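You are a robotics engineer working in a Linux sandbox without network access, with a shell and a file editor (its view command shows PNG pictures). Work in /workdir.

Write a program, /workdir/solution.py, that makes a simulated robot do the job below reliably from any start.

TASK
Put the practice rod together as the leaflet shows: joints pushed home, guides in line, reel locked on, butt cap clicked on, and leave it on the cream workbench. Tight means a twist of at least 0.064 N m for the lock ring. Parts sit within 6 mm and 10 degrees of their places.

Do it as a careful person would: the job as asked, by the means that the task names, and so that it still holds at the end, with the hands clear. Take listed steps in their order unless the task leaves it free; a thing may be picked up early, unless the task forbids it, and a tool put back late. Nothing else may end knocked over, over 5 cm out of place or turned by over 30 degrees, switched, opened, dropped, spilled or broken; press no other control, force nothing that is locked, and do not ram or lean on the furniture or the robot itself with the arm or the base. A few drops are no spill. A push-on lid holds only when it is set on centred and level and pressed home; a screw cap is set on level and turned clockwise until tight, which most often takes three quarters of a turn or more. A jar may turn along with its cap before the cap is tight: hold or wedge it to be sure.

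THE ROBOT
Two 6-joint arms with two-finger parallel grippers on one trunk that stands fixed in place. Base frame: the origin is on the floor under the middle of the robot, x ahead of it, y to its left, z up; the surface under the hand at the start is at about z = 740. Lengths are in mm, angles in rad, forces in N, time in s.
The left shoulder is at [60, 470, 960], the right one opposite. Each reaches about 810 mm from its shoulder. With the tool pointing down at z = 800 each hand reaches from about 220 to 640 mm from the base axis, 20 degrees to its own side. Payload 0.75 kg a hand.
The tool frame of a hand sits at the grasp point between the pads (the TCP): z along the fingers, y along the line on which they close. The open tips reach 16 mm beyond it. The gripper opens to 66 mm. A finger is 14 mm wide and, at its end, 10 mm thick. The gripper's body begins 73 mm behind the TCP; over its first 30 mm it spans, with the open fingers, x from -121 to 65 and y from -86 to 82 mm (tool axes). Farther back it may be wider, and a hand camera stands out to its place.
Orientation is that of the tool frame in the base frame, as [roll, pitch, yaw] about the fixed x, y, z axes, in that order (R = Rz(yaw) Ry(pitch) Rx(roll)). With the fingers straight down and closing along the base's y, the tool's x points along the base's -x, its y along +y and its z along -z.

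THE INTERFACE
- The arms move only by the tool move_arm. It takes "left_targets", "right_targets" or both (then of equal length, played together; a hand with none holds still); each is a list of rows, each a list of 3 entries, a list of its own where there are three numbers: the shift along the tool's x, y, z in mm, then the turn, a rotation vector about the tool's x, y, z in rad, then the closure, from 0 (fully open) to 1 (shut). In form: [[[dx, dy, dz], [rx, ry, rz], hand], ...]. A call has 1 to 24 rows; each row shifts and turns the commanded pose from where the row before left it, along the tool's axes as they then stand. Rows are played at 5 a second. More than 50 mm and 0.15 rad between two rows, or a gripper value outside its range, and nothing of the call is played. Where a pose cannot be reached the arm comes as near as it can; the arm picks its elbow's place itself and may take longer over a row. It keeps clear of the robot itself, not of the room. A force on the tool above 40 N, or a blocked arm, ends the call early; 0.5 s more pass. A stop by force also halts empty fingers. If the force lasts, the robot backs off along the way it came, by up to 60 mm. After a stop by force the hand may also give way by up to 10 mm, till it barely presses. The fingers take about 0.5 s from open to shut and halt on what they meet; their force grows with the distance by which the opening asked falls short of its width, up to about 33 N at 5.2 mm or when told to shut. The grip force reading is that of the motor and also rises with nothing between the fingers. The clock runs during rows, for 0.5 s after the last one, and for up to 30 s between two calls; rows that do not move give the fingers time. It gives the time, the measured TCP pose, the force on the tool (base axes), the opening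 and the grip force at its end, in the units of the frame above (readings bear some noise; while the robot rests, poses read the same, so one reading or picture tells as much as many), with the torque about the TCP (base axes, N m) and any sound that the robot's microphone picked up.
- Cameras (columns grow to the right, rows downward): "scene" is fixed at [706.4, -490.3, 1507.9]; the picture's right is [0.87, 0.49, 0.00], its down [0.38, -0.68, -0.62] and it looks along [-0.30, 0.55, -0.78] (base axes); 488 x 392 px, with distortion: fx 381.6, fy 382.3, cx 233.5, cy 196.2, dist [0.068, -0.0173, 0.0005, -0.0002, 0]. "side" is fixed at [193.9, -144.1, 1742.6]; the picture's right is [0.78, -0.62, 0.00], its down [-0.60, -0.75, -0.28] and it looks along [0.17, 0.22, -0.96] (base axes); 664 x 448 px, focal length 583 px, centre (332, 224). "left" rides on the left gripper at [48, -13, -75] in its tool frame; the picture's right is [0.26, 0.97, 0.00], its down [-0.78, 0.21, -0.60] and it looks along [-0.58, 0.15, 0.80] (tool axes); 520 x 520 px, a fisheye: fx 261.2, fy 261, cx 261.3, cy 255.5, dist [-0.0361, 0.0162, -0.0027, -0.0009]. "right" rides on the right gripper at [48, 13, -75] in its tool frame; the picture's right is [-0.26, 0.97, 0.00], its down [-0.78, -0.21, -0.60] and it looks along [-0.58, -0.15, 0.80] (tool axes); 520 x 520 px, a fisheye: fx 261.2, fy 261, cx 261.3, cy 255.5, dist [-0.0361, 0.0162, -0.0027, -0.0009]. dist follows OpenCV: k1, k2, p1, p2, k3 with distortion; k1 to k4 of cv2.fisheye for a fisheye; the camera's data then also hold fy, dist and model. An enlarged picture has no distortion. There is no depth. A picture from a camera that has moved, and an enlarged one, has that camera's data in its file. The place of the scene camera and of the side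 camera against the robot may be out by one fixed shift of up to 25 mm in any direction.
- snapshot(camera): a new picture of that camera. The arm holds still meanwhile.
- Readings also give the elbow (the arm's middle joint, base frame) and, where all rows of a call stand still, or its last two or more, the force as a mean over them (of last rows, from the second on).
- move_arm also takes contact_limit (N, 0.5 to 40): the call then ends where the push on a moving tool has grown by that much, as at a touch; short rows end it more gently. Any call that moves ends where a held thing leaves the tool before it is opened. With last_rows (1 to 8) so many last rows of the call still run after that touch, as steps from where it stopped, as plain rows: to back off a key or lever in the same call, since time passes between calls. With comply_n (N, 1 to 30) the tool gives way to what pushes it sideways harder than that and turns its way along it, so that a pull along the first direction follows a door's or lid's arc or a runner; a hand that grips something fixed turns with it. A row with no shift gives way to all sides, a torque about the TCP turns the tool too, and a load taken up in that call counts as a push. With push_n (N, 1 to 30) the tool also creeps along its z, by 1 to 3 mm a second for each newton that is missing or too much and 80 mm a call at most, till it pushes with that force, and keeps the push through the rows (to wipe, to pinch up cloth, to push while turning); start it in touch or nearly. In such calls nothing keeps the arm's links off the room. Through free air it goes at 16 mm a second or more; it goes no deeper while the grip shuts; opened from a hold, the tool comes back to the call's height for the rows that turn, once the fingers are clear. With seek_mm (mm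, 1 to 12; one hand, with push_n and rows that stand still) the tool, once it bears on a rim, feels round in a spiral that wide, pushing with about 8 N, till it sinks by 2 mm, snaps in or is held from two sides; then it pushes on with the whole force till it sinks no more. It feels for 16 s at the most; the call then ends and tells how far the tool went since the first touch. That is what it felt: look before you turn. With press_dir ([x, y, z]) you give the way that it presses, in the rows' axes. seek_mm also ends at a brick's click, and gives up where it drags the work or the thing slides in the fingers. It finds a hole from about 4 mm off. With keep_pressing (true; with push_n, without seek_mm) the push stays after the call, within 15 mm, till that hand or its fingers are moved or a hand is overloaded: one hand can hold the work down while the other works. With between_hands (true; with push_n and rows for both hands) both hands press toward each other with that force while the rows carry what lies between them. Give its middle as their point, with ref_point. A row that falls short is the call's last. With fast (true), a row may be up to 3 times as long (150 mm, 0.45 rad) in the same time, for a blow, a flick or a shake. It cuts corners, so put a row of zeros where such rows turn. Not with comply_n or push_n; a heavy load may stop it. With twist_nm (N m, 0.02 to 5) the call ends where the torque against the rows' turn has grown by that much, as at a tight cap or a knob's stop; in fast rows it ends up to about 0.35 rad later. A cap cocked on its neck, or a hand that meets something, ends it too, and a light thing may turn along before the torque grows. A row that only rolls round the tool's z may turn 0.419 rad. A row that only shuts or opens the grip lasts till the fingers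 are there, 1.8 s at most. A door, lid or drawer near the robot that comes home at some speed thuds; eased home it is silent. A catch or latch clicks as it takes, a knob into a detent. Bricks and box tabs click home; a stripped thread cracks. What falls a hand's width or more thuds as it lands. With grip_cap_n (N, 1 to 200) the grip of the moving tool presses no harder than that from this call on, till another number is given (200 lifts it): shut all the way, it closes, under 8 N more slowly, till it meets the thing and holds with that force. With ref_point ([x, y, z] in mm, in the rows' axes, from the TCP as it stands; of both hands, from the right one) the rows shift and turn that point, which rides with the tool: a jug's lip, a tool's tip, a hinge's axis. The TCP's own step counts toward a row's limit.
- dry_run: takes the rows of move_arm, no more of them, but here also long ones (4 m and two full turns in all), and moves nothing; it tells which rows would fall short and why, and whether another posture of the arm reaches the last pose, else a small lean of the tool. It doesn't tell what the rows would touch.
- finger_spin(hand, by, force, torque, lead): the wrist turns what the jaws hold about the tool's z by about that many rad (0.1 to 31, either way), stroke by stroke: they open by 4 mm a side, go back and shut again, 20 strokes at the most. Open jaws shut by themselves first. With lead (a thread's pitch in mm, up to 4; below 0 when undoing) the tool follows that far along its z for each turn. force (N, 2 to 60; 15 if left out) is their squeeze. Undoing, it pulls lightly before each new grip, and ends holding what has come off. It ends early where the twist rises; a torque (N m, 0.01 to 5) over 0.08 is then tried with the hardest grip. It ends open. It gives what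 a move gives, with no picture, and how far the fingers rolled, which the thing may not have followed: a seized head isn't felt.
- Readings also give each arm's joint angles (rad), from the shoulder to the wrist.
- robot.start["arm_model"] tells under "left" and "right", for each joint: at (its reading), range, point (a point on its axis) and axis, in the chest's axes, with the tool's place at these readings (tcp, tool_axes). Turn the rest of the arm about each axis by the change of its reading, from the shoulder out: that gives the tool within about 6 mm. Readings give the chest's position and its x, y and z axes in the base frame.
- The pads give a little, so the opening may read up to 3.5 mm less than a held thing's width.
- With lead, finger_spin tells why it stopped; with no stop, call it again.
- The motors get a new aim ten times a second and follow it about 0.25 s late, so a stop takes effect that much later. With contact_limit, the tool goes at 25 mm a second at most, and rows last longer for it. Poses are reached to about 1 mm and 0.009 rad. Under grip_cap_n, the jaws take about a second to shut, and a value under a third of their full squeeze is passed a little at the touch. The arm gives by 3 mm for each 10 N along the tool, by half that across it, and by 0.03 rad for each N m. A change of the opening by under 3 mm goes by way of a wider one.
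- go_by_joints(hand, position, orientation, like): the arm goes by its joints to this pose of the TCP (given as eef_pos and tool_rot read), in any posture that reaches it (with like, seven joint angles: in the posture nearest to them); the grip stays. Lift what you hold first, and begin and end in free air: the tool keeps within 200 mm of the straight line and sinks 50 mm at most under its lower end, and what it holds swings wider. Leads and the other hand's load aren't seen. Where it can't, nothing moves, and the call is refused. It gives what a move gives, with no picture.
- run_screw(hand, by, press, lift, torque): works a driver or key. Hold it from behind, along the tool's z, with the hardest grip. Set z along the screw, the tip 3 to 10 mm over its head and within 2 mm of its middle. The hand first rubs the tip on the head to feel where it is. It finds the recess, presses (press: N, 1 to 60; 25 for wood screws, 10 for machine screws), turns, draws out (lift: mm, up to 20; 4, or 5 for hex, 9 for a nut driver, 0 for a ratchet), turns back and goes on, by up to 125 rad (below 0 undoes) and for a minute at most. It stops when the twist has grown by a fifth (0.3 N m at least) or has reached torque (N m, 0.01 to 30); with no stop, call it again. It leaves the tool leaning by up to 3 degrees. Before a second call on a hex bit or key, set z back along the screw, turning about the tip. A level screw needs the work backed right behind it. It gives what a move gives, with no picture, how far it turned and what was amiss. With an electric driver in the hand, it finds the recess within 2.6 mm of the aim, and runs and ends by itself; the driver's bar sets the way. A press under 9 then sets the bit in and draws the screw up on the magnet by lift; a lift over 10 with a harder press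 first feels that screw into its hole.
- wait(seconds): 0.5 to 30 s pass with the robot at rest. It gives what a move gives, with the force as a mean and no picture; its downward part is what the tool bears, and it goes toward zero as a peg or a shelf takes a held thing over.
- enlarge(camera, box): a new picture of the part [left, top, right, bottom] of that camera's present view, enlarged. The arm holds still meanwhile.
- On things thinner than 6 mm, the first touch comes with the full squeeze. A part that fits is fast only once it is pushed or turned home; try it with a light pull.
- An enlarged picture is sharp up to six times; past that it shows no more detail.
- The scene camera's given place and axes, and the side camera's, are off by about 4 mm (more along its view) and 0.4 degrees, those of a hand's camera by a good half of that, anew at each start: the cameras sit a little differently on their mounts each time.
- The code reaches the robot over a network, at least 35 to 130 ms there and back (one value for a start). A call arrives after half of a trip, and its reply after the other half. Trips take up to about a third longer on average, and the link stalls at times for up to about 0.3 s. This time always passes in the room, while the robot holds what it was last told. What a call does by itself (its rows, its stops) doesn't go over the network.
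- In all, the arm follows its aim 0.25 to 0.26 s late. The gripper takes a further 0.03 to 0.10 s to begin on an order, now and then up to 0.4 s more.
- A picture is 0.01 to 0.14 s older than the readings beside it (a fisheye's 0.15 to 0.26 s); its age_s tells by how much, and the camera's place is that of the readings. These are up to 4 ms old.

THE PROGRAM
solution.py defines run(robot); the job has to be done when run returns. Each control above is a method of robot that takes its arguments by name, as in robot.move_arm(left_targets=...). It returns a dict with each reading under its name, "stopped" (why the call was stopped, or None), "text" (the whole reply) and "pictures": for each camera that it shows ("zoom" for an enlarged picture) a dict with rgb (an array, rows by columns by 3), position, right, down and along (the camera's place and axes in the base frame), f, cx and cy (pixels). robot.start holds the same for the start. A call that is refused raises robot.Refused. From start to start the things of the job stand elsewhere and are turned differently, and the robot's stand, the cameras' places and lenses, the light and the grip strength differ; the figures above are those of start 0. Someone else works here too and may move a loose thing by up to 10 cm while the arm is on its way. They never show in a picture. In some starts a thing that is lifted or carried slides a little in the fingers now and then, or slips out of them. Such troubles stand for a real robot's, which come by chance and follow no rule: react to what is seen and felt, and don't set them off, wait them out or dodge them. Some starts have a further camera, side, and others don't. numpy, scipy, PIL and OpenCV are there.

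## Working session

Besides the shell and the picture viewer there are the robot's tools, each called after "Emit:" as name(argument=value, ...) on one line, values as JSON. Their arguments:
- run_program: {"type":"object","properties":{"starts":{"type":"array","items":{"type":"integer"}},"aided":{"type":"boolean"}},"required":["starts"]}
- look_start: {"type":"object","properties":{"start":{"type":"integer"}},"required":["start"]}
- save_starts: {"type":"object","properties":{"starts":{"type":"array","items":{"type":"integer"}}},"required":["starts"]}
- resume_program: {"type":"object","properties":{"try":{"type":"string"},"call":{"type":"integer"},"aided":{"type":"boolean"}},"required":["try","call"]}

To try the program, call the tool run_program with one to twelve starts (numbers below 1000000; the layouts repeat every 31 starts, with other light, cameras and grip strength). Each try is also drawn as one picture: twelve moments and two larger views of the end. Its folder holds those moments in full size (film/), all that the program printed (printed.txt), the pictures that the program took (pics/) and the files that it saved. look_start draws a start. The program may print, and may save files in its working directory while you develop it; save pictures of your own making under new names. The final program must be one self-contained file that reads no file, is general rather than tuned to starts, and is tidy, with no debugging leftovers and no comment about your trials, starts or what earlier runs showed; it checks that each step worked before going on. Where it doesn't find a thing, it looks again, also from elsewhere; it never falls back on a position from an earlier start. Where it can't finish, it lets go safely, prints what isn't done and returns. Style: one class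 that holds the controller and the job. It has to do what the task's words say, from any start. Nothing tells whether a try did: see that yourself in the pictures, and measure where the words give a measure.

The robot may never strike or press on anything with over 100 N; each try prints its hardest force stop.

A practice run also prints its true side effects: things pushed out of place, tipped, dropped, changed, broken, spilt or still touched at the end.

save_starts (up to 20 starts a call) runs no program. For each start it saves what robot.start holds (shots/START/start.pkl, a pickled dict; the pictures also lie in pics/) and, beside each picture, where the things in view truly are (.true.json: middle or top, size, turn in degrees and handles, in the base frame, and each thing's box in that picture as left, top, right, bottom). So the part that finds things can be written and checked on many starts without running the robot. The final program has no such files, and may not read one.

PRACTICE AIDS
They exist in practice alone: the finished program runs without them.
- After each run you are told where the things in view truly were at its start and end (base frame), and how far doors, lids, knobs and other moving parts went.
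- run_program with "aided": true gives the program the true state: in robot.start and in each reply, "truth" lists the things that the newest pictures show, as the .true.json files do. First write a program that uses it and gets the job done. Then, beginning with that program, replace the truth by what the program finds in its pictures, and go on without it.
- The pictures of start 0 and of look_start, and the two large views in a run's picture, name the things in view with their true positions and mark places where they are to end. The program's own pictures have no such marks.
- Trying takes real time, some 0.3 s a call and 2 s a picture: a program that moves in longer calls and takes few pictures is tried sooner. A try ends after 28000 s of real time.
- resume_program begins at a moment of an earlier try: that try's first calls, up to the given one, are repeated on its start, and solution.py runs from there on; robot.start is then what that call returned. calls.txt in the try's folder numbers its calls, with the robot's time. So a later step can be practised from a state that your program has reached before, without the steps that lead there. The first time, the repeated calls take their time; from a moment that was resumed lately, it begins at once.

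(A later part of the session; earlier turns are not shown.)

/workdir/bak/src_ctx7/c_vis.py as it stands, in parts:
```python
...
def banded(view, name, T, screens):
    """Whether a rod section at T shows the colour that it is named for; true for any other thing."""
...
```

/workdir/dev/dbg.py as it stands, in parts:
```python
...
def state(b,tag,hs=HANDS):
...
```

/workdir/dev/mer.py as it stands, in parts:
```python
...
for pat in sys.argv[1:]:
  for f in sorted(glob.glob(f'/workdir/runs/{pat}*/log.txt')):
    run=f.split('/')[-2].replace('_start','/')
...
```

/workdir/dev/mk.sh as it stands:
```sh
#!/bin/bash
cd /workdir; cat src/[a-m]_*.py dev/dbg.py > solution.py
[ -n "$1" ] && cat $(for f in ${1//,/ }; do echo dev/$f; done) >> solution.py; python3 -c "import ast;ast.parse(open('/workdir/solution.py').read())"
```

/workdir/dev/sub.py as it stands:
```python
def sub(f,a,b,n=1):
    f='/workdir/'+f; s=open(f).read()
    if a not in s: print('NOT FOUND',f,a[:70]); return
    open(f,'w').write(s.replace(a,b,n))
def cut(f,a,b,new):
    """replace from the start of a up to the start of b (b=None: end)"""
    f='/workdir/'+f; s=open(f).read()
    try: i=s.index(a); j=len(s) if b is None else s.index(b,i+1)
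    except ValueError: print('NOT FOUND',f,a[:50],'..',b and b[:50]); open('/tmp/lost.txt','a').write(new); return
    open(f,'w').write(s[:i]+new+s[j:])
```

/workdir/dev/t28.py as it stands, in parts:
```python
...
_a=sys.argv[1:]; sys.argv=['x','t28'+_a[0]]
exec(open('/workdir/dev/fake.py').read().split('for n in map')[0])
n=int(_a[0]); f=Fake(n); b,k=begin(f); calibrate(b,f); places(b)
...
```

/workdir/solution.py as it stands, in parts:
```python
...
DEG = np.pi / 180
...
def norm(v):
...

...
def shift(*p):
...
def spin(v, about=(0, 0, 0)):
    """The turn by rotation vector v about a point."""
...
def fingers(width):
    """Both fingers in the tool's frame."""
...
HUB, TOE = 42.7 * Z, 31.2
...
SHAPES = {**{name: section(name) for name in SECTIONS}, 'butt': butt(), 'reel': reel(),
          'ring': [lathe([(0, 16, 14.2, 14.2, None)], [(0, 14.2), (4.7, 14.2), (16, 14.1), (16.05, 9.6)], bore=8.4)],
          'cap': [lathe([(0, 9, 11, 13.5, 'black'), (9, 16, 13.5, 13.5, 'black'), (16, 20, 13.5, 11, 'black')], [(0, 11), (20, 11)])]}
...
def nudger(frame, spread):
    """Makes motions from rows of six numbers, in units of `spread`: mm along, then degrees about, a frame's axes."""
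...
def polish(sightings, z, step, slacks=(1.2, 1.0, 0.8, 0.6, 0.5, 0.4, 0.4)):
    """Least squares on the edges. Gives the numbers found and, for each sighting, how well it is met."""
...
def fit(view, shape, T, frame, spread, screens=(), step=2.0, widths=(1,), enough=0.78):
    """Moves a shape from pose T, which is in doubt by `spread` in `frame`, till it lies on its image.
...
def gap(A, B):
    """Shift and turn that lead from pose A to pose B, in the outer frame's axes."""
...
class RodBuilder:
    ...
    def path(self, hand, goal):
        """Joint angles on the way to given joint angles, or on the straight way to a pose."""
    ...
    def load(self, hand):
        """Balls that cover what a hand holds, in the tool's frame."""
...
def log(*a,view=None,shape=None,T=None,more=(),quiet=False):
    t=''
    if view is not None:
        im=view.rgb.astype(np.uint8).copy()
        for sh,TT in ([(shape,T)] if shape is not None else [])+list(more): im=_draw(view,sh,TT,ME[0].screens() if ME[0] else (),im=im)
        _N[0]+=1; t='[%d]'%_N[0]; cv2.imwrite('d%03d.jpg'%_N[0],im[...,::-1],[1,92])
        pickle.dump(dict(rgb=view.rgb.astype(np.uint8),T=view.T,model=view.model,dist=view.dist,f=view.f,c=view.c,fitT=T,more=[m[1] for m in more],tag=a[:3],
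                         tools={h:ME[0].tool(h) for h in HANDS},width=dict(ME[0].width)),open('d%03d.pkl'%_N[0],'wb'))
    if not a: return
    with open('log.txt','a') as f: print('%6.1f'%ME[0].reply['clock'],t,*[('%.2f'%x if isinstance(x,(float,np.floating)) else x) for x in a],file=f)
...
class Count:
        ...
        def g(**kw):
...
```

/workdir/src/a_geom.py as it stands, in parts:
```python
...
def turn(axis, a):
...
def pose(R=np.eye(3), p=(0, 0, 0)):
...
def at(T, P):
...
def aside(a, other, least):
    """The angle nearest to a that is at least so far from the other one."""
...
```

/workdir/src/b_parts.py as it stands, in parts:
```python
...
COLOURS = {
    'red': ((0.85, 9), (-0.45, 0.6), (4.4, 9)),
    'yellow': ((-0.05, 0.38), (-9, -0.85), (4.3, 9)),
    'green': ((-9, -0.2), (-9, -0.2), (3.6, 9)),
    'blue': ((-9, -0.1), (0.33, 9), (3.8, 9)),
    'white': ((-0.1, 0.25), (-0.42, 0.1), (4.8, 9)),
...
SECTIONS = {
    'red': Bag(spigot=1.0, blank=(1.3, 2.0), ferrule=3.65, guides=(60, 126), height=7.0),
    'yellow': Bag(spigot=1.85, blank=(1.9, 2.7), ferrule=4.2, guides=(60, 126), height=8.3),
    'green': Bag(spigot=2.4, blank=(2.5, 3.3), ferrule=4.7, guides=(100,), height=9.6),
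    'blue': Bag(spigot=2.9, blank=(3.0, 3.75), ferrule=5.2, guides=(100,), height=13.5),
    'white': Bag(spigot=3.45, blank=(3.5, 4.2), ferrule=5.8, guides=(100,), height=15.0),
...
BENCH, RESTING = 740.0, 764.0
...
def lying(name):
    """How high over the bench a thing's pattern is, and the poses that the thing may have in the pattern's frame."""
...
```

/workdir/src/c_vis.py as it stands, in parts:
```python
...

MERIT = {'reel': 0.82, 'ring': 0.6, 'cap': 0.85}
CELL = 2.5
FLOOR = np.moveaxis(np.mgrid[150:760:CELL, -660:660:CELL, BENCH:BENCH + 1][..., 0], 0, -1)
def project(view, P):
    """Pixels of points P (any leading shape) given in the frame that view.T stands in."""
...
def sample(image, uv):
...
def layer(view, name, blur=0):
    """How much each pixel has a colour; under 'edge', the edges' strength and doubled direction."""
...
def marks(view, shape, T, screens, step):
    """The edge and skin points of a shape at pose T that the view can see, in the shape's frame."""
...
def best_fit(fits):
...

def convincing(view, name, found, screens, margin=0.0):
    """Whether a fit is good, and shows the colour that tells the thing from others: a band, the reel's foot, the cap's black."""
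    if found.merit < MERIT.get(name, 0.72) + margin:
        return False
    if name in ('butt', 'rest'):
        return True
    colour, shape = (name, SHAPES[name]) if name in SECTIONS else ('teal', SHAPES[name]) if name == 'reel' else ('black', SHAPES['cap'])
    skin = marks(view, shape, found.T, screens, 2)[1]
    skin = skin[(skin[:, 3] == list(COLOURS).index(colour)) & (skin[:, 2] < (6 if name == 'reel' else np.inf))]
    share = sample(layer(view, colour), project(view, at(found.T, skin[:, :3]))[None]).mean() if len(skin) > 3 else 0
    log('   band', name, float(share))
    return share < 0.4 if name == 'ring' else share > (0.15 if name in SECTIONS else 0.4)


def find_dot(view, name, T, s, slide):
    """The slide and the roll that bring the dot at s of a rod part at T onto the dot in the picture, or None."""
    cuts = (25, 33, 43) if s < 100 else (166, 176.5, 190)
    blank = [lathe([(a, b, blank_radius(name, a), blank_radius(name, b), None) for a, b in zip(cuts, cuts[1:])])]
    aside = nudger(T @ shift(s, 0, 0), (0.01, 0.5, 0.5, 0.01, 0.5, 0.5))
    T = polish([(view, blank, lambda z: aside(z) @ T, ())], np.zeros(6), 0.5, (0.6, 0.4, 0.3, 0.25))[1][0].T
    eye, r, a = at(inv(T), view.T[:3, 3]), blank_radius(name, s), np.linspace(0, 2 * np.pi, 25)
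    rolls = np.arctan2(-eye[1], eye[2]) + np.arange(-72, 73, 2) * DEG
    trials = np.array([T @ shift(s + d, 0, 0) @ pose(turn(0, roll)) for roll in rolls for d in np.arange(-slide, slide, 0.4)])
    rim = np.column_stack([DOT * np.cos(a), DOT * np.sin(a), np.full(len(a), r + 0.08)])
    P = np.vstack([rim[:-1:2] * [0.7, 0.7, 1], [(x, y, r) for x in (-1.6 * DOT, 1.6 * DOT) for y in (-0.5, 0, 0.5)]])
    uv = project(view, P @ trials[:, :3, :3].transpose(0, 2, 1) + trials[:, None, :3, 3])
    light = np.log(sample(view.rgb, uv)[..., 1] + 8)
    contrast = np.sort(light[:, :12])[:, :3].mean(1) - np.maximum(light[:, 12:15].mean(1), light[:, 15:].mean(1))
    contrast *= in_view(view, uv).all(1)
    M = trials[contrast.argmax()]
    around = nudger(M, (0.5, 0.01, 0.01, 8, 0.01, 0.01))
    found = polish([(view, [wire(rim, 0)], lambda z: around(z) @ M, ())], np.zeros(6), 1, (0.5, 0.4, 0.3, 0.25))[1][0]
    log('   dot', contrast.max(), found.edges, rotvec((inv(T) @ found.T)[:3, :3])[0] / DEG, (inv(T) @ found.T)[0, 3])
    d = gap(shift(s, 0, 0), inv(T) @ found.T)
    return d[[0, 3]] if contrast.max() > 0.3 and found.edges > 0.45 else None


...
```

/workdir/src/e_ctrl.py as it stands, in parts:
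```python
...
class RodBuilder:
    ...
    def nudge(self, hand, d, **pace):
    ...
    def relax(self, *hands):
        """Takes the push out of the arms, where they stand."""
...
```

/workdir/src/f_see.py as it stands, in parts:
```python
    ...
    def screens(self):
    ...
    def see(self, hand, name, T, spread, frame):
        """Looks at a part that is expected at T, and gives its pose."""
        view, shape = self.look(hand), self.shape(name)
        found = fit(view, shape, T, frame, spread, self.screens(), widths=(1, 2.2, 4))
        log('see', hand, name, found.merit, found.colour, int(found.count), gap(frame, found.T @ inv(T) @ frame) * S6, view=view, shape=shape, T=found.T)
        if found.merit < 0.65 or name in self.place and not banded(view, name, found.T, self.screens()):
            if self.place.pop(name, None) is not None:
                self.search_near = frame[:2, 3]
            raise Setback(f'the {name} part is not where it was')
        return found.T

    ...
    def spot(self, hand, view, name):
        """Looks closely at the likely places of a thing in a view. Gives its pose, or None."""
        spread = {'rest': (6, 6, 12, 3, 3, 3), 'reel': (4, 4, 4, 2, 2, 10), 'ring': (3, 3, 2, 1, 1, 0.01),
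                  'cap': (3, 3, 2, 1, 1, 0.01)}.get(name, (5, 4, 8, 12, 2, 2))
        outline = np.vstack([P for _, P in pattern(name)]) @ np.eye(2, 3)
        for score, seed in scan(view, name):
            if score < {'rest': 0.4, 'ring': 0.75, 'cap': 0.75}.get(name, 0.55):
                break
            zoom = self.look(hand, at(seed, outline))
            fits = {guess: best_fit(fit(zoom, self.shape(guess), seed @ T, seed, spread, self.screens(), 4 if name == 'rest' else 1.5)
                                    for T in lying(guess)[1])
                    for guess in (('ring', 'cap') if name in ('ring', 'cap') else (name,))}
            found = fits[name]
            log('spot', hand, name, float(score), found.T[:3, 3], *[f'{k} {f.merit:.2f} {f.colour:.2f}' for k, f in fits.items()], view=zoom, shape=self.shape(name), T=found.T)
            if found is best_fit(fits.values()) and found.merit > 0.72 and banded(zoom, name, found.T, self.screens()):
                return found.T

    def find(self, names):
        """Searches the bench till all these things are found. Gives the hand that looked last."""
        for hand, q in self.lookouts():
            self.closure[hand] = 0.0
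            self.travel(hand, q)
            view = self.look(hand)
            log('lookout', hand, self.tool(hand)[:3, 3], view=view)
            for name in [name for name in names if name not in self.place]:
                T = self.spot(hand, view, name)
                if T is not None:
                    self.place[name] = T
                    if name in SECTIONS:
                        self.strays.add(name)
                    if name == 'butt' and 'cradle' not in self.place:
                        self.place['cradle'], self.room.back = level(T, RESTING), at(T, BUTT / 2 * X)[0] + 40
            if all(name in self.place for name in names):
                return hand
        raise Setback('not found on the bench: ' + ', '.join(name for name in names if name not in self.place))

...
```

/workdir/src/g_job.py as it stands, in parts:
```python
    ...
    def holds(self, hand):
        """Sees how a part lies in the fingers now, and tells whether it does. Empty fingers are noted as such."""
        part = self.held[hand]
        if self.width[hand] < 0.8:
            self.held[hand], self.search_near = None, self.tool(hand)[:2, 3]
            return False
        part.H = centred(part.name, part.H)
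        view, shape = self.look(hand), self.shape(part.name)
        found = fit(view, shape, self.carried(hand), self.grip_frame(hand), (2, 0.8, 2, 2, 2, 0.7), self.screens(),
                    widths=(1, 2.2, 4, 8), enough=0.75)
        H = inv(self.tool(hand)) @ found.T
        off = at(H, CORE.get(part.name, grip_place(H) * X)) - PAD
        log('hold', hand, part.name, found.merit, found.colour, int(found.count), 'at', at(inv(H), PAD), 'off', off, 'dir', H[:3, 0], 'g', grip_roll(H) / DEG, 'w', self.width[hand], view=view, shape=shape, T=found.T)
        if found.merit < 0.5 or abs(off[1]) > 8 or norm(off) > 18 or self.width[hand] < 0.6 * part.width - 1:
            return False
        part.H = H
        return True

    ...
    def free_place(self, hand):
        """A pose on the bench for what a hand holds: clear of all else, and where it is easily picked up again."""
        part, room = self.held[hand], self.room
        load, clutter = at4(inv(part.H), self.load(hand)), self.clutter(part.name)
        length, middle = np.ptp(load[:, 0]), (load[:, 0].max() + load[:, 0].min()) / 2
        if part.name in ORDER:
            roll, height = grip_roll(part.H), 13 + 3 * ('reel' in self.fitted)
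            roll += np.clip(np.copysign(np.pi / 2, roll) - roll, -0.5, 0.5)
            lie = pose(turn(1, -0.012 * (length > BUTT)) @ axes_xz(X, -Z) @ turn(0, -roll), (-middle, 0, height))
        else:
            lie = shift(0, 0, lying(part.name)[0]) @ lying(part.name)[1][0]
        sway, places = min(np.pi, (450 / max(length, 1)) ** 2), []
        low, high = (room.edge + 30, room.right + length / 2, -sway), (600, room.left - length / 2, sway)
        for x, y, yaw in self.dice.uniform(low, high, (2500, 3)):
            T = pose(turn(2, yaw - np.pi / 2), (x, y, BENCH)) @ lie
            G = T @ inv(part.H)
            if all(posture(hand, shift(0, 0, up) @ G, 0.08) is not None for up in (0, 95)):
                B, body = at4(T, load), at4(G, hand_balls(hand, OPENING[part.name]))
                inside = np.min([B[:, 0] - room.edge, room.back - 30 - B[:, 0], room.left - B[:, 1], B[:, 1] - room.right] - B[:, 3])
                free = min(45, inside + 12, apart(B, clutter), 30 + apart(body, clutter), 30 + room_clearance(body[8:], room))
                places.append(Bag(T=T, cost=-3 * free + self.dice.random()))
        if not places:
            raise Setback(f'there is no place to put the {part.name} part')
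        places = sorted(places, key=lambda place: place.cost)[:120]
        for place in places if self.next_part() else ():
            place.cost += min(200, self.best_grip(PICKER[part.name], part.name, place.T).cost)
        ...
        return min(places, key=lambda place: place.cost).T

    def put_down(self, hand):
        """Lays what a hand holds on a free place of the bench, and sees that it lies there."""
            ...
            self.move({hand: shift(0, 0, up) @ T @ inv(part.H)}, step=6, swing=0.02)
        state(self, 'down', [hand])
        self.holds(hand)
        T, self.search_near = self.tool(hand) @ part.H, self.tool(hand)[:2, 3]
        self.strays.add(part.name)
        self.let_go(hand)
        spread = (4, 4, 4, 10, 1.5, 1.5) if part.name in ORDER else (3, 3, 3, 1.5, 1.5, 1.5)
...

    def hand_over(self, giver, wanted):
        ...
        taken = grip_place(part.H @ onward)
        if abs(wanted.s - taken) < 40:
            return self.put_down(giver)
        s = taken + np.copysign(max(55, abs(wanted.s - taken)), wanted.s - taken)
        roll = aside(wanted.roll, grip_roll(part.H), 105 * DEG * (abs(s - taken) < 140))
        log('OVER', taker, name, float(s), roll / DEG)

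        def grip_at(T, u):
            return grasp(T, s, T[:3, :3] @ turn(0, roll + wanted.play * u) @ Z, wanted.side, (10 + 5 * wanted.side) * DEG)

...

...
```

```bash
cd /workdir && cat > /tmp/t2.py <<'E'
import sys,glob,pickle,re; sys.path.insert(0,'/workdir'); sys.path.insert(0,'/workdir/dev')
import numpy as np, solution as S
from solution import *
S.log=lambda *a,**k: None
def foot(v,T,scr):
    near=nudger(T,(.3,.3,.3,.3,.3,.3))
    f=polish([(v,SHAPES['reel'][1:2],lambda z: near(z)@T,scr+[(T,SHAPES['reel'][:1])])],np.zeros(6),1.5,(0.5,))[1][0]
    return f.edges,f.count
for f in sorted(glob.glob('/workdir/runs/040*/log.txt')):
    for l in open(f):
        m=re.match(r' *[\d.]+ \[(\d+)\] (see|spot) \w+ (reel) ',l)
        if not m: continue
        d=pickle.load(open(f.replace('log.txt','d%03d.pkl'%int(m[1])),'rb'))
        v=Bag(rgb=d['rgb'].astype(np.float32),T=d['T'],model=d['model'],dist=d['dist'],f=d['f'],c=d['c'],maps={})
        merit=float(l.split(m[3]+' ')[1].split()[0]) if m[2]=='see' else float(l.split(m[3]+' ')[-1].split()[0])
        if merit<0.58: continue
        scr=[(d['tools'][h],S.fingers(d['width'][h])) for h in S.HANDS]; T=d['fitT']
        s='%s %s %.2f foot %.2f/%d'%(f[-14:-8],m[2],merit,*foot(v,T,scr))
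        if merit>.9 and m[2]=='see':
          for a in (35,120):
            M=T@spin(Y*a*DEG,HUB); g=fit(v,SHAPES['reel'],M,M@shift(HUB),(2,2,2,.4,4.8,.4),scr,widths=(1,2.2,4))
            s+=' | %d: %.2f err %.0f foot %.2f/%d'%(a,g.merit,norm(gap(T,g.T)[3:])/DEG,*foot(v,g.T,scr))
        print(s)
E
python3 /tmp/t2.py
```

```text
tart31 spot 0.98 foot 0.89/105
tart31 see 0.97 foot 0.93/75 | 35: 0.72 err 2 foot 0.98/72 | 120: 0.67 err 119 foot 0.07/65
tart31 see 0.92 foot 0.84/85 | 35: 0.71 err 2 foot 0.99/86 | 120: 0.65 err 121 foot 0.06/67
tart34 spot 0.70 foot 0.30/88
tart34 spot 0.72 foot 0.10/109
tart34 spot 0.66 foot 0.68/16
tart34 spot 1.04 foot 0.89/99
tart34 see 0.98 foot 0.98/69 | 35: 0.97 err 0 foot 0.98/69 | 120: 0.69 err 119 foot 0.07/64
tart34 see 0.98 foot 0.97/99 | 35: 0.96 err 0 foot 0.97/99 | 120: 0.71 err 119 foot 0.10/65
tart35 spot 0.97 foot 0.82/112
tart37 spot 0.70 foot 0.20/105
tart37 spot 0.96 foot 1.00/24
tart37 see 1.01 foot 0.88/69 | 35: 0.72 err 34 foot 0.16/62 | 120: 0.69 err 122 foot 0.00/50
tart37 see 1.00 foot 0.89/87 | 35: 0.68 err 34 foot 0.23/85 | 120: 0.66 err 120 foot 0.01/64
tart37 see 1.00 foot 0.89/89 | 35: 0.77 err 7 foot 0.36/90 | 120: 0.66 err 120 foot 0.01/60
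tart37 see 1.02 foot 0.91/74 | 35: 0.69 err 34 foot 0.18/75 | 120: 0.66 err 122 foot 0.01/60
tart37 see 1.00 foot 0.97/78 | 35: 0.87 err 4 foot 0.55/78 | 120: 0.71 err 121 foot 0.13/71
tart37 see 0.99 foot 0.92/102 | 35: 0.91 err 2 foot 0.68/102 | 120: 0.75 err 127 foot 0.07/63
tart37 see 0.99 foot 0.92/105 | 35: 0.72 err 25 foot 0.10/104 | 120: 0.75 err 120 foot 0.05/55
tart37 see 0.95 foot 0.94/104 | 35: 0.82 err 6 foot 0.47/104 | 120: 0.73 err 123 foot 0.07/62
tart43 spot 0.83 foot 0.34/36
tart43 see 0.65 foot 0.41/58
tart43 see 0.70 foot 0.28/95
tart43 see 0.65 foot 0.29/99
tart43 see 0.65 foot 0.49/50
tart43 spot 1.03 foot 0.89/108
tart43 see 1.07 foot 1.00/62 | 35: 0.75 err 36 foot 0.13/69 | 120: 0.75 err 121 foot 0.08/60
tart43 see 1.07 foot 1.00/81 | 35: 1.05 err 0 foot 0.99/81 | 120: 0.79 err 121 foot 0.12/56
tart43 see 1.06 foot 0.98/81 | 35: 1.05 err 0 foot 0.98/81 | 120: 0.80 err 122 foot 0.15/52
tart53 spot 1.02 foot 0.93/90
tart53 see 0.99 foot 0.97/64 | 35: 0.98 err 0 foot 0.97/64 | 120: 0.68 err 120 foot 0.07/62
tart53 see 0.98 foot 0.96/85 | 35: 0.96 err 0 foot 0.96/85 | 120: 0.68 err 121 foot 0.10/64
```

```bash
cd /workdir && cat > /tmp/ed.py <<'E'
from sub import *
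cut('src/c_vis.py','def convincing(','def find_dot(','''def rightly_coloured(view, name, T, screens):
    """Whether a thing at T shows what tells it from its like: a section its band, the cap its black, and the ring no black."""
    if name not in (*SECTIONS, 'ring', 'cap'):
        return True
    colour, shape = (name, SHAPES[name]) if name in SECTIONS else ('black', SHAPES['cap'])
    skin = marks(view, shape, T, screens, 2)[1]
    P = at(T, skin[skin[:, 3] == list(COLOURS).index(colour), :3])
    share = sample(layer(view, colour), project(view, P)[None]).mean() if len(P) else 0
    log('   band', name, float(share))
    return share > 0.15 if name in SECTIONS else (share > 0.4) == (name == 'cap')


''')
sub('src/c_vis.py',"MERIT = {'reel': 0.82, 'ring': 0.6, 'cap': 0.85}\n","# How good the fit of a thing's shape has to be.\nMERIT = {**dict.fromkeys(SHAPES, 0.7), 'reel': 0.86, 'ring': 0.6, 'cap': 0.85}\n")
sub('src/f_see.py',"widths=(1, 2.2, 4))\n        log('see'","widths=(1, 2.2, 4), enough=max(0.78, MERIT[name] + 0.05))\n        log('see'")
sub('src/f_see.py',"found.merit < 0.65 or name in self.place and not banded(view","found.merit < MERIT[name] or name in self.place and not rightly_coloured(view")
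cut('src/f_see.py',"            fits = {guess: best_fit(","    def find(self",'''            found = best_fit(fit(zoom, self.shape(name), seed @ T, seed, spread, self.screens(), 4 if name == 'rest' else 1.5)
                             for T in lying(name)[1])
            log('spot', hand, name, float(score), found.T[:3, 3], name, found.merit, found.colour, view=zoom, shape=self.shape(name), T=found.T)
            if found.merit > MERIT[name] + 0.06 and rightly_coloured(zoom, name, found.T, self.screens()):
                return found.T

''')
sub('src/g_job.py',"if found.merit < 0.5 or abs(off[1])","if found.merit < MERIT[part.name] - 0.17 or abs(off[1])")
# put down
sub('src/g_job.py',"        state(self, 'down', [hand])\n","        state(self, 'down', [hand])\n        self.relax(hand)\n        self.nudge(hand, 1.5 * Z)\n        state(self, 'eased', [hand])\n")
sub('src/g_job.py',"[B[:, 0] - room.edge, room.back","[B[:, 0] - room.edge - 15, room.back")
E
cd dev && PYTHONPATH=. python3 /tmp/ed.py && ./mk.sh && cat fake.py | head -120
```

```text
"""kinematic dry run of solution.py: python3 fake.py START.. (vision stubbed)"""
import sys,os,time,pickle,json,glob
os.environ['OMP_NUM_THREADS']='1'
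src=open('/workdir/solution.py').read(); exec(src)
from common import load,truth
D='/tmp/fk%s'%sys.argv[1]; os.makedirs(D,exist_ok=True); os.chdir(D)
class Fake:
    Refused=KeyError
    def __init__(s,n):
        s.start=dict(load(n)); s.start['truth']=[dict(v,name=k) for k,v in truth(n).items()]; s.q={}; s.w={h:66. for h in HANDS}; s.t=0; s.calls=0
        for h in HANDS: s.q[h]=np.array(s.start[h+'_joint angles'])[[0,1,3,4,5,6]]*s.sg(h)
    def sg(s,h): return np.array([-SIDE[h],1,1,-SIDE[h],1,-SIDE[h]])
    def out(s):
        r=dict(stopped=None,text='',clock=s.t); s.calls+=1
        for h in HANDS: r.update({h+'_joint angles':np.insert(s.q[h]*s.sg(h),2,0),h+'_width':s.w[h],h+'_grasp_force':32,h+'_force':[0,0,0],h+'_moment':[0,0,0]})
        return r
    def move_arm(s,**k):
        for h in HANDS:
            rows=k.get(h+'_targets',[])
            T=forward(h,s.q[h])
            for d,r,c in rows:
                assert norm(np.array(d))<=50 and norm(np.array(r))<=(.15 if any(d) or any(r[:2]) else .419),(d,r)
                T=T@pose(rot(r),d); s.w[h]=max(4,66*(1-c))
                Q=[q for q in (posture(h,T,-.21,b) for b in (1,-1)) if q is not None]; assert Q,(h,T)
                s.q[h]=min(Q,key=lambda q:norm(q-s.q[h]))
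            if rows: n=len(rows)
        s.t+=n*.2+.6; return s.out()
    def go_by_joints(s,hand,like,**k): s.q[hand]=np.delete(like,2)*s.sg(hand); s.t+=2; return s.out()
    def wait(s,**k): return s.out()
    def enlarge(s,camera,box): return dict(text='',pictures={'zoom':s.start['pictures'][camera]})
    def finger_spin(s,hand,**k): s.w[hand]=36; return s.out()
    def snapshot(s,camera): s.calls+=1; return dict(text='',pictures=s.start['pictures'],truth=s.start['truth'])
def buttT(t):
    a=np.radians(t['yaw']); x=heading(a)
    if x[1]>0: x=-x
    z=np.cross(Z,-x)
    return pose(axes_xz(x,z),np.array([*t['centre'][:2],766])-138.5*x-0.5*z)
def reelT(t):
    r=t['small fly reel']; pv=[v for k,v in t.items() if 'spool' in k][0]['pivot']; d=np.subtract(r['centre'][:2],pv[:2]); z=-heading(np.arctan2(d[1],d[0]))
    return pose(np.column_stack([np.cross(Z,z),Z,z]),np.array([*pv[:2],757])-HUB[2]*z)
def world(n):
    t=truth(n); W={'rest':restT(t['section rest']),'butt':buttT(t['cork-gripped butt section']),'reel':reelT(t)}
    for k,v in (('ring','lock ring'),('cap','butt cap')): W[k]=pose(axes_xz(Z,X),[*t[v]['centre'][:2],740])
    for k in SLOTS: W[k]=W['rest']@SLOTS[k]
    return W,t['cream workbench']['top'][0]-340
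G=Bag(); TROUBLE=float(os.environ.get('TROUBLE',0))
def stub():
    R=RodBuilder
    def cal(s):
        for h in HANDS: s.park(h)
        s.find(['rest']); T=s.place['rest']
        for h in HANDS:
            for q in s.sight_poses(h,T[:3,3]): s.travel(h,q)
            s.park(h)
        s.place = {'rest': T, **{name: T @ slot for name, slot in SLOTS.items()}}
        s.room.edge, s.search_near, s.calibrated = G.edge, np.array([470, -120]), True
    R.calibrate=cal
    def spot(s,hand,view,name):
        T=G.W[name]; P=at(T,[BULK[name][:,:3].mean(0)]) if name not in ORDER else at(T,BULK[name][[1,5,-2],:3])
        if norm(project(view,P)-view.c).max()<225 and norm(P-view.T[:3,3]).max()<560 and not any(hides(f,s.mount[hand][:3,3],at(inv(s.tool(hand)),P)).any() for f in fingers(55)): return T
    R.spot=spot
    def see(s,hand,name,T,*a,**k):
        if name not in s.place and not any(p and p.name in s.rod and name in s.rod for p in s.held.values()): G.W[name]=T
        return T
    R.see=see
    def holds(s,h):
        if G.r.random()<TROUBLE:
            p=s.held[h]; name=s.rod[-1] if p.name in s.rod else p.name; c=np.clip(s.tool(h)[:2,3]+G.r.normal(0,50,2),(G.edge+70,-400),(560,400))
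            yaw=G.r.uniform(-3,3) if len(s.load(h))<25 else G.r.choice([-1.57,1.57])+G.r.normal(0,.2)
            L=lying(name); G.W[name]=pose(turn(2,yaw),(*c,740+(L[0] if name in FITTINGS else 12 if name=='butt' else 5)))@L[1][G.r.integers(2)*(name in ORDER)]
            log('DROP',name,c,yaw); s.held[h]=None; s.search_near=s.tool(h)[:2,3]; return False
        return True
    R.holds=holds
    R.relate=lambda *a,**k:{h:None for h in HANDS}
    globals()['find_dot']=lambda *a:np.zeros(2)
    _l=log
    globals()['log']=lambda *a,view=None,**k:_l(*a)
    _i=R.__init__; _n=R.note
    def init(s,r): _i(s,r); s.lag={h:np.zeros((2,6)) for h in HANDS}
    def note(s,r): _n(s,r); s.clicks+=1
    R.__init__=init; R.note=note
    R.sight_ring=lambda s,d=1:inv(s.skew)@s.carried('left')@s.fitted['ring']
    _t=R.turn_ring
    R.turn_ring=lambda s,by,step:_t(s,by,step) or s.fitted['ring'][0,3]<=LOCKED
stub()
import io,contextlib,re
for n in map(int,sys.argv[1:]):
    if os.path.exists('log.txt'): os.remove('log.txt')
    f=Fake(n%31); t=time.time(); G.W,G.edge=world(n%31); G.r=np.random.default_rng(n); o=io.StringIO()
    with contextlib.redirect_stdout(o): run(f)
    L=open('log.txt').read().split('\n'); os.system(f'cp log.txt /tmp/fake{n}.txt')
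    print(n,o.getvalue().strip()[:150].replace('The rod is put together and lies on the bench.','ok'),'sim %.0f cpu %.0f'%(f.t,time.time()-t),'st',' '.join('%.0f'%float(l.split()[2]) for l in L if ' stage ' in l),
      'look',sum(' lookout ' in l for l in L),'picks',*['%s%s:%s'%(l.split()[2][0],l.split()[3],l.split('cost ')[1].split('.')[0]) for l in L if ' PICK ' in l and (l.split()[3] not in SECTIONS or float(l.split('cost ')[1].split()[0])>30)],
      'free',*[re.search(r'\((-?\d+)',l).group(1) for l in L if 'free place' in l],*['\n   '+l[:150] for l in L if 'SETBACK' in l or 'DROP' in l],flush=True)
```

```bash
cd /workdir/dev && nproc && for g in "101 102 103" "104 105 106" "107 108 109" "110 111 112"; do (TROUBLE=0.02 timeout 550 python3 fake.py $g > /tmp/fk_${g:0:3}.out 2>&1 &) ; done; cat > /tmp/t3.py <<'E'
import sys,glob,pickle,re; sys.path.insert(0,'/workdir'); sys.path.insert(0,'/workdir/dev')
import numpy as np, solution as S
from solution import *
S.log=lambda *a,**k: print('  ',*a)
for i,own in ((133,0),(134,1),(141,0),(142,1)):
    d=pickle.load(open('/workdir/runs/040_start43/d%03d.pkl'%i,'rb'))
    v=Bag(rgb=d['rgb'].astype(np.float32),T=d['T'],model=d['model'],dist=d['dist'],f=d['f'],c=d['c'],maps={})
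    print(i,find_dot(v,'butt',d['fitT'] if own else d['more'][0],29.8,6))
E
python3 /tmp/t3.py; sleep 240; cat /tmp/fk_1*.out | cut -c1-230
```

```text
2
      dot 0.06420183 0.005435423892044258 -13.689382769142279 35.40089581577331
133 None
      dot 1.5081992 1.0 -128.804296582272 29.097093456591438
134 [-0.7  -2.25]
      dot 0.056919098 0.6186196724651326 -62.75628494775021 31.030870180894
141 None
      dot 1.5507886 1.0 -128.7793860386605 29.044180772433947
142 [-0.76 -2.25]
101 ok sim 709 cpu 53 st 2 3 1 2 0 3 1 4 4 5 5 2 1 6 1 5 look 8 picks rbutt:0 rreel:25 rring:0 rcap:0 free -99
102 ok sim 713 cpu 75 st 2 2 1 2 0 2 1 4 3 4 6 2 2 8 3 5 look 3 picks lring:-20 rbutt:0 rreel:0 rring:0 rcap:10 free -107 -94
103 Not done: the cap part is not fitted; the lock ring is not tight; the rod is not laid on the bench; the hands are not clear. Last trouble: there is no sim 702 cpu 63 st 2 3 1 2 1 2 1 4 2 4 4 2 6 3 7 look 11 picks rbutt:0 rbutt
    449.2  DROP butt [486.95  73.23] -1.46 
    449.2  SETBACK 1 the butt part has slipped in the left hand check_hold < hand_over < step < attempt 
    678.0  DROP butt [499.07 162.19] 1.63 
    678.0  SETBACK 1 the butt part has slipped in the left hand check_hold < turn_ring < <lambda> < tighten_ring < fit_ring 
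    701.6  SETBACK 2 there is no place to put the butt part free_place < put_down < hand_over < step < attempt 
    701.6  SETBACK 3 there is no place to put the butt part free_place < put_down < hand_over < step < attempt 
    701.6  SETBACK 4 there is no place to put the butt part free_place < put_down < hand_over < step < attempt 
    701.6  SETBACK 5 there is no place to put the butt part free_place < put_down < hand_over < step < attempt 
    701.6  SETBACK 6 there is no place to put the butt part free_place < put_down < hand_over < step < attempt 
    701.6  SETBACK 7 there is no place to put the butt part free_place < put_down < hand_over < step < attempt 
    701.6  SETBACK 8 there is no place to put the butt part free_place < put_down < hand_over < step < attempt 
    701.6  SETBACK 9 there is no place to put the butt part free_place < put_down < hand_over < step < attempt 
    701.6  SETBACK 10 there is no place to put the butt part free_place < put_down < hand_over < step < attempt 
    701.6  SETBACK 11 there is no place to put the butt part free_place < put_down < hand_over < step < attempt 
    701.6  SETBACK 12 there is no place to put the butt part free_place < put_down < hand_over < step < attempt 
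    701.6  SETBACK 13 there is no place to put the butt part free_place < put_down < hand_over < step < attempt 
    701.6  SETBACK 14 there is no place to put the butt part free_place < put_down < hand_over < step < attempt 
    701.6  SETBACK 15 there is no place to put the butt part free_place < put_down < hand_over < step < attempt 
    701.6  SETBACK 16 there is no place to put the butt part free_place < put_down < clear_hands < attempt 
    701.6  SETBACK 17 there is no place to put the butt part free_place < put_down < clear_hands < attempt 
    701.6  SETBACK 18 there is no place to put the butt part free_place < put_down < clear_hands < attempt 
    701.6  SETBACK 19 there is no place to put the butt part free_place < put_down < clear_hands < attempt
104 ok sim 716 cpu 62 st 2 2 0 3 1 3 1 4 4 4 6 2 2 6 1 5 look 2 picks rbutt:5 rreel:5 rring:0 rcap:0 free -94
105 ok sim 780 cpu 72 st 2 2 0 2 1 2 1 3 2 4 6 2 2 5 2 5 look 2 picks lring:-20 rbutt:185 rbutt:0 rreel:21 rring:0 rcap:31 free -107 -75 -48
106 ok sim 707 cpu 53 st 2 2 1 2 1 3 1 3 3 5 6 2 2 6 2 4 look 3 picks rbutt:145 rbutt:20 rreel:15 rring:0 rcap:0 free -98 
    387.8  DROP butt [560.   -76.74] 2.31 
    387.8  SETBACK 1 the butt part has slipped in the right hand pick < step < attempt
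107 ok sim 743 cpu 70 st 2 2 1 2 1 3 1 4 2 4 4 2 2 6 2 4 look 3 picks lreel:-20 rbutt:10 rreel:0 rring:22 rcap:0 free -53 -102
108 ok sim 720 cpu 59 st 2 3 1 2 1 3 1 5 3 5 4 2 2 5 2 5 look 3 picks lreel:-20 rbutt:10 rreel:0 rring:0 rcap:0 free -53 -92
109 ok sim 771 cpu 62 st 1 2 1 2 1 2 1 4 3 5 6 2 2 6 2 5 look 3 picks lcap:-12 rbutt:0 rreel:0 rring:26 rcap:0 rbutt:0 free -110 -113 -112 
    718.6  DROP butt [ 455.52 -325.7 ] 1.36 
    718.6  SETBACK 1 the butt part has slipped out of the right hand put_down < step < attempt
110 ok sim 778 cpu 106 st 2 3 0 2 1 2 1 4 2 5 6 2 1 5 3 5 look 6 picks lreel:-20 lring:-20 rbutt:70 rreel:0 rring:0 rcap:0 free -130 -107 -46 -45 
    746.2  SETBACK 1 there is no free way for the right hand travel < put_down < step < attempt
111 ok sim 735 cpu 64 st 2 3 1 2 1 4 1 5 5 5 4 2 2 6 1 5 look 3 picks lring:-20 rbutt:0 rreel:10 rring:0 rcap:0 free -107 -98
112 ok sim 745 cpu 41 st 2 3 0 2 0 2 1 4 2 4 5 2 2 6 1 5 look 5 picks rbutt:135 rbutt:0 rreel:31 rring:0 rcap:0 free -121 -117 
    119.2  DROP yellow [423.46 400.  ] 1.96 
    119.2  SETBACK 1 the yellow part has slipped in the left hand pick < step < attempt
```

```bash
cd /workdir && cat > /tmp/ed.py <<'E'
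from sub import *
sub('src/g_job.py',"""        for x, y, yaw in self.dice.uniform(low, high, (2500, 3)):
            T = pose(turn(2, yaw - np.pi / 2), (x, y, BENCH)) @ lie""","""        for (x, y, yaw), end in product(self.dice.uniform(low, high, (2500, 3)), (-1, 1)):
            T = pose(turn(2, yaw + end * np.pi / 2), (x, y, BENCH)) @ lie""")
cut('src/g_job.py',"        if abs(wanted.s - taken) < 40:","        roll = aside(",'''        s = taken + np.copysign(max(55, abs(wanted.s - taken)), wanted.s - taken)
        if abs(wanted.s - taken) < 40:
            if len(self.rod) < 3:
                return self.put_down(giver)
            s = taken - 60
''')
E
cd dev && PYTHONPATH=. python3 /tmp/ed.py && ./mk.sh && for g in "103 113 114 115 116" "117 118 119 120 121"; do (TROUBLE=0.04 timeout 560 python3 fake.py $g > /tmp/fk_${g:0:3}.out 2>&1 &) ; done; sleep 330; cat /tmp/fk_103.out /tmp/fk_117.out | grep -vE "has slipped" | cut -c1-200 | head -70
```

```text
103 ok sim 882 cpu 39 st 2 3 1 2 1 2 1 4 2 14 10 7 4 2 1 7 4 3 7 2 5 look 12 picks lwhite:72 rbutt:0 rreel:0 rring:27 lbutt:0 rcap:0 free -99 
    341.6  DROP white [339.7   71.89] 1.67 
    377.4  DROP white [339.4  154.03] -1.55 
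    636.8  DROP butt [493.97 141.79] 1.63 
113 ok sim 867 cpu 34 st 2 3 1 2 0 2 1 5 2 4 5 2 2 4 4 3 8 2 5 look 4 picks lreel:-20 rbutt:150 rbutt:0 rreel:0 rring:31 lbutt:0 rcap:0 free -53 -75 -95 
    660.4  DROP butt [405.   140.25] 1.56 
114 ok sim 986 cpu 41 st 2 2 1 3 1 5 2 3 2 1 3 3 4 4 4 3 4 5 1 6 4 6 2 4 look 13 picks lblue:39 lblue:120 rbutt:5 rbutt:0 rreel:15 rring:11 rcap:0 free -104 
    235.0  DROP green [441.63  55.14] -1.93 
    387.4  DROP blue [415.68 -55.61] 1.22 
    460.6  DROP blue [418.6  129.36] -1.57 
    493.8  DROP blue [394.71 -47.6 ] -1.55 
    682.0  DROP butt [374.   -49.04] 1.42 
115 ok sim 956 cpu 41 st 2 2 3 4 1 2 1 3 1 4 1 4 2 5 4 1 1 6 6 2 4 6 2 5 look 17 picks rbutt:0 rreel:0 rring:0 rbutt:125 rcap:0 free -84 -102 
    137.4  DROP red [387.22 -24.05] -0.54 
    306.0  DROP green [ 381.12 -104.08] -1.52 
    720.0  DROP butt [494.8   18.91] 1.52 
116 ok sim 1232 cpu 66 st 2 3 1 2 1 4 3 6 2 3 8 1 3 3 2 5 2 13 5 8 2 2 5 7 5 7 6 5 2 5 look 23 picks lgreen:140 lwhite:130 rbutt:10 rreel:0 rring:0 lbutt:0 rbutt:65 rring:0 rbutt:25 rcap:0 free -68 -1
    252.2  DROP green [375.99  78.84] -1.29 
    318.0  DROP green [ 363.73 -130.61] 1.35 
    482.6  DROP white [349.99  25.89] -1.50 
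    540.6  DROP white [ 375.81 -109.79] 1.66 
    597.0  DROP white [402.51 -31.  ] 1.39 
    807.8  DROP butt [433.01 124.88] -1.57 
    894.6  DROP butt [508.8    0.63] 1.69 
   1024.0  DROP butt [535.4  -36.33] -1.48 
117 ok sim 796 cpu 34 st 2 2 1 4 0 3 1 3 2 6 6 7 5 1 6 1 5 look 9 picks lreel:-20 rbutt:0 rreel:0 rring:0 rcap:0 free -53 -102 
    235.2  DROP green [491.97 184.82] 2.07 
    397.2  DROP white [426.78  11.38] 1.42 
118 ok sim 929 cpu 44 st 2 3 5 1 2 1 5 1 4 3 4 5 2 1 6 5 3 3 8 7 3 5 look 16 picks lyellow:120 rbutt:0 rreel:5 rring:0 rring:0 lbutt:0 rcap:0 free -135 -38 
    156.4  DROP yellow [388.53  -0.8 ] -0.37 
    562.2  DROP ring [ 294.49 -252.77] 2.78 
    646.2  DROP butt [490.07 183.22] -2.00 
119 ok sim 915 cpu 34 st 2 2 2 2 6 1 2 2 2 1 4 1 4 2 5 5 2 2 6 1 5 look 11 picks lreel:-20 lred:97 rbutt:10 rreel:0 rring:6 rcap:0 free -53 -96 -100 
    152.0  DROP red [394.3  -41.69] 0.36 
    316.4  DROP yellow [355.    26.14] 1.16 
120 ok sim 815 cpu 34 st 2 2 0 4 2 1 2 1 3 1 5 6 2 2 6 2 1 7 2 5 look 5 picks lring:-20 lyellow:99 rbutt:20 rreel:0 rring:0 rcap:0 free -107 -100 
    175.0  DROP yellow [469.92   0.47] -1.83 
    394.4  DROP white [388.66 106.06] -1.48 
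121 ok sim 1610 cpu 77 st 2 3 0 2 2 2 1 2 8 2 4 5 1 2 1 3 3 4 6 8 5 1 6 5 7 2 5 7 6 6 2 6 3 3 6 5 4 5 5 7 9 3 2 look 28 picks lyellow:42 lyellow:120 lyellow:43 rbutt:0 rreel:20 rring:0 lbutt:0 rbutt:7
    189.0  DROP yellow [402.91  42.08] 2.66 
    245.0  DROP yellow [470.97 -47.2 ] 1.90 
    349.0  DROP yellow [459.6  -41.39] 2.63 
    614.8  DROP white [313.18  52.66] -1.31 
    632.0  DROP white [305.    -0.13] 1.75 
    938.6  DROP butt [511.52 103.8 ] 1.38 
   1090.6  DROP butt [493.11  16.06] 1.69 
   1213.0  DROP butt [437.77  66.84] -1.55 
   1381.6  DROP butt [454.74 -21.38] -1.46 
   1467.8  DROP butt [518.36 -66.2 ] -1.58 
```

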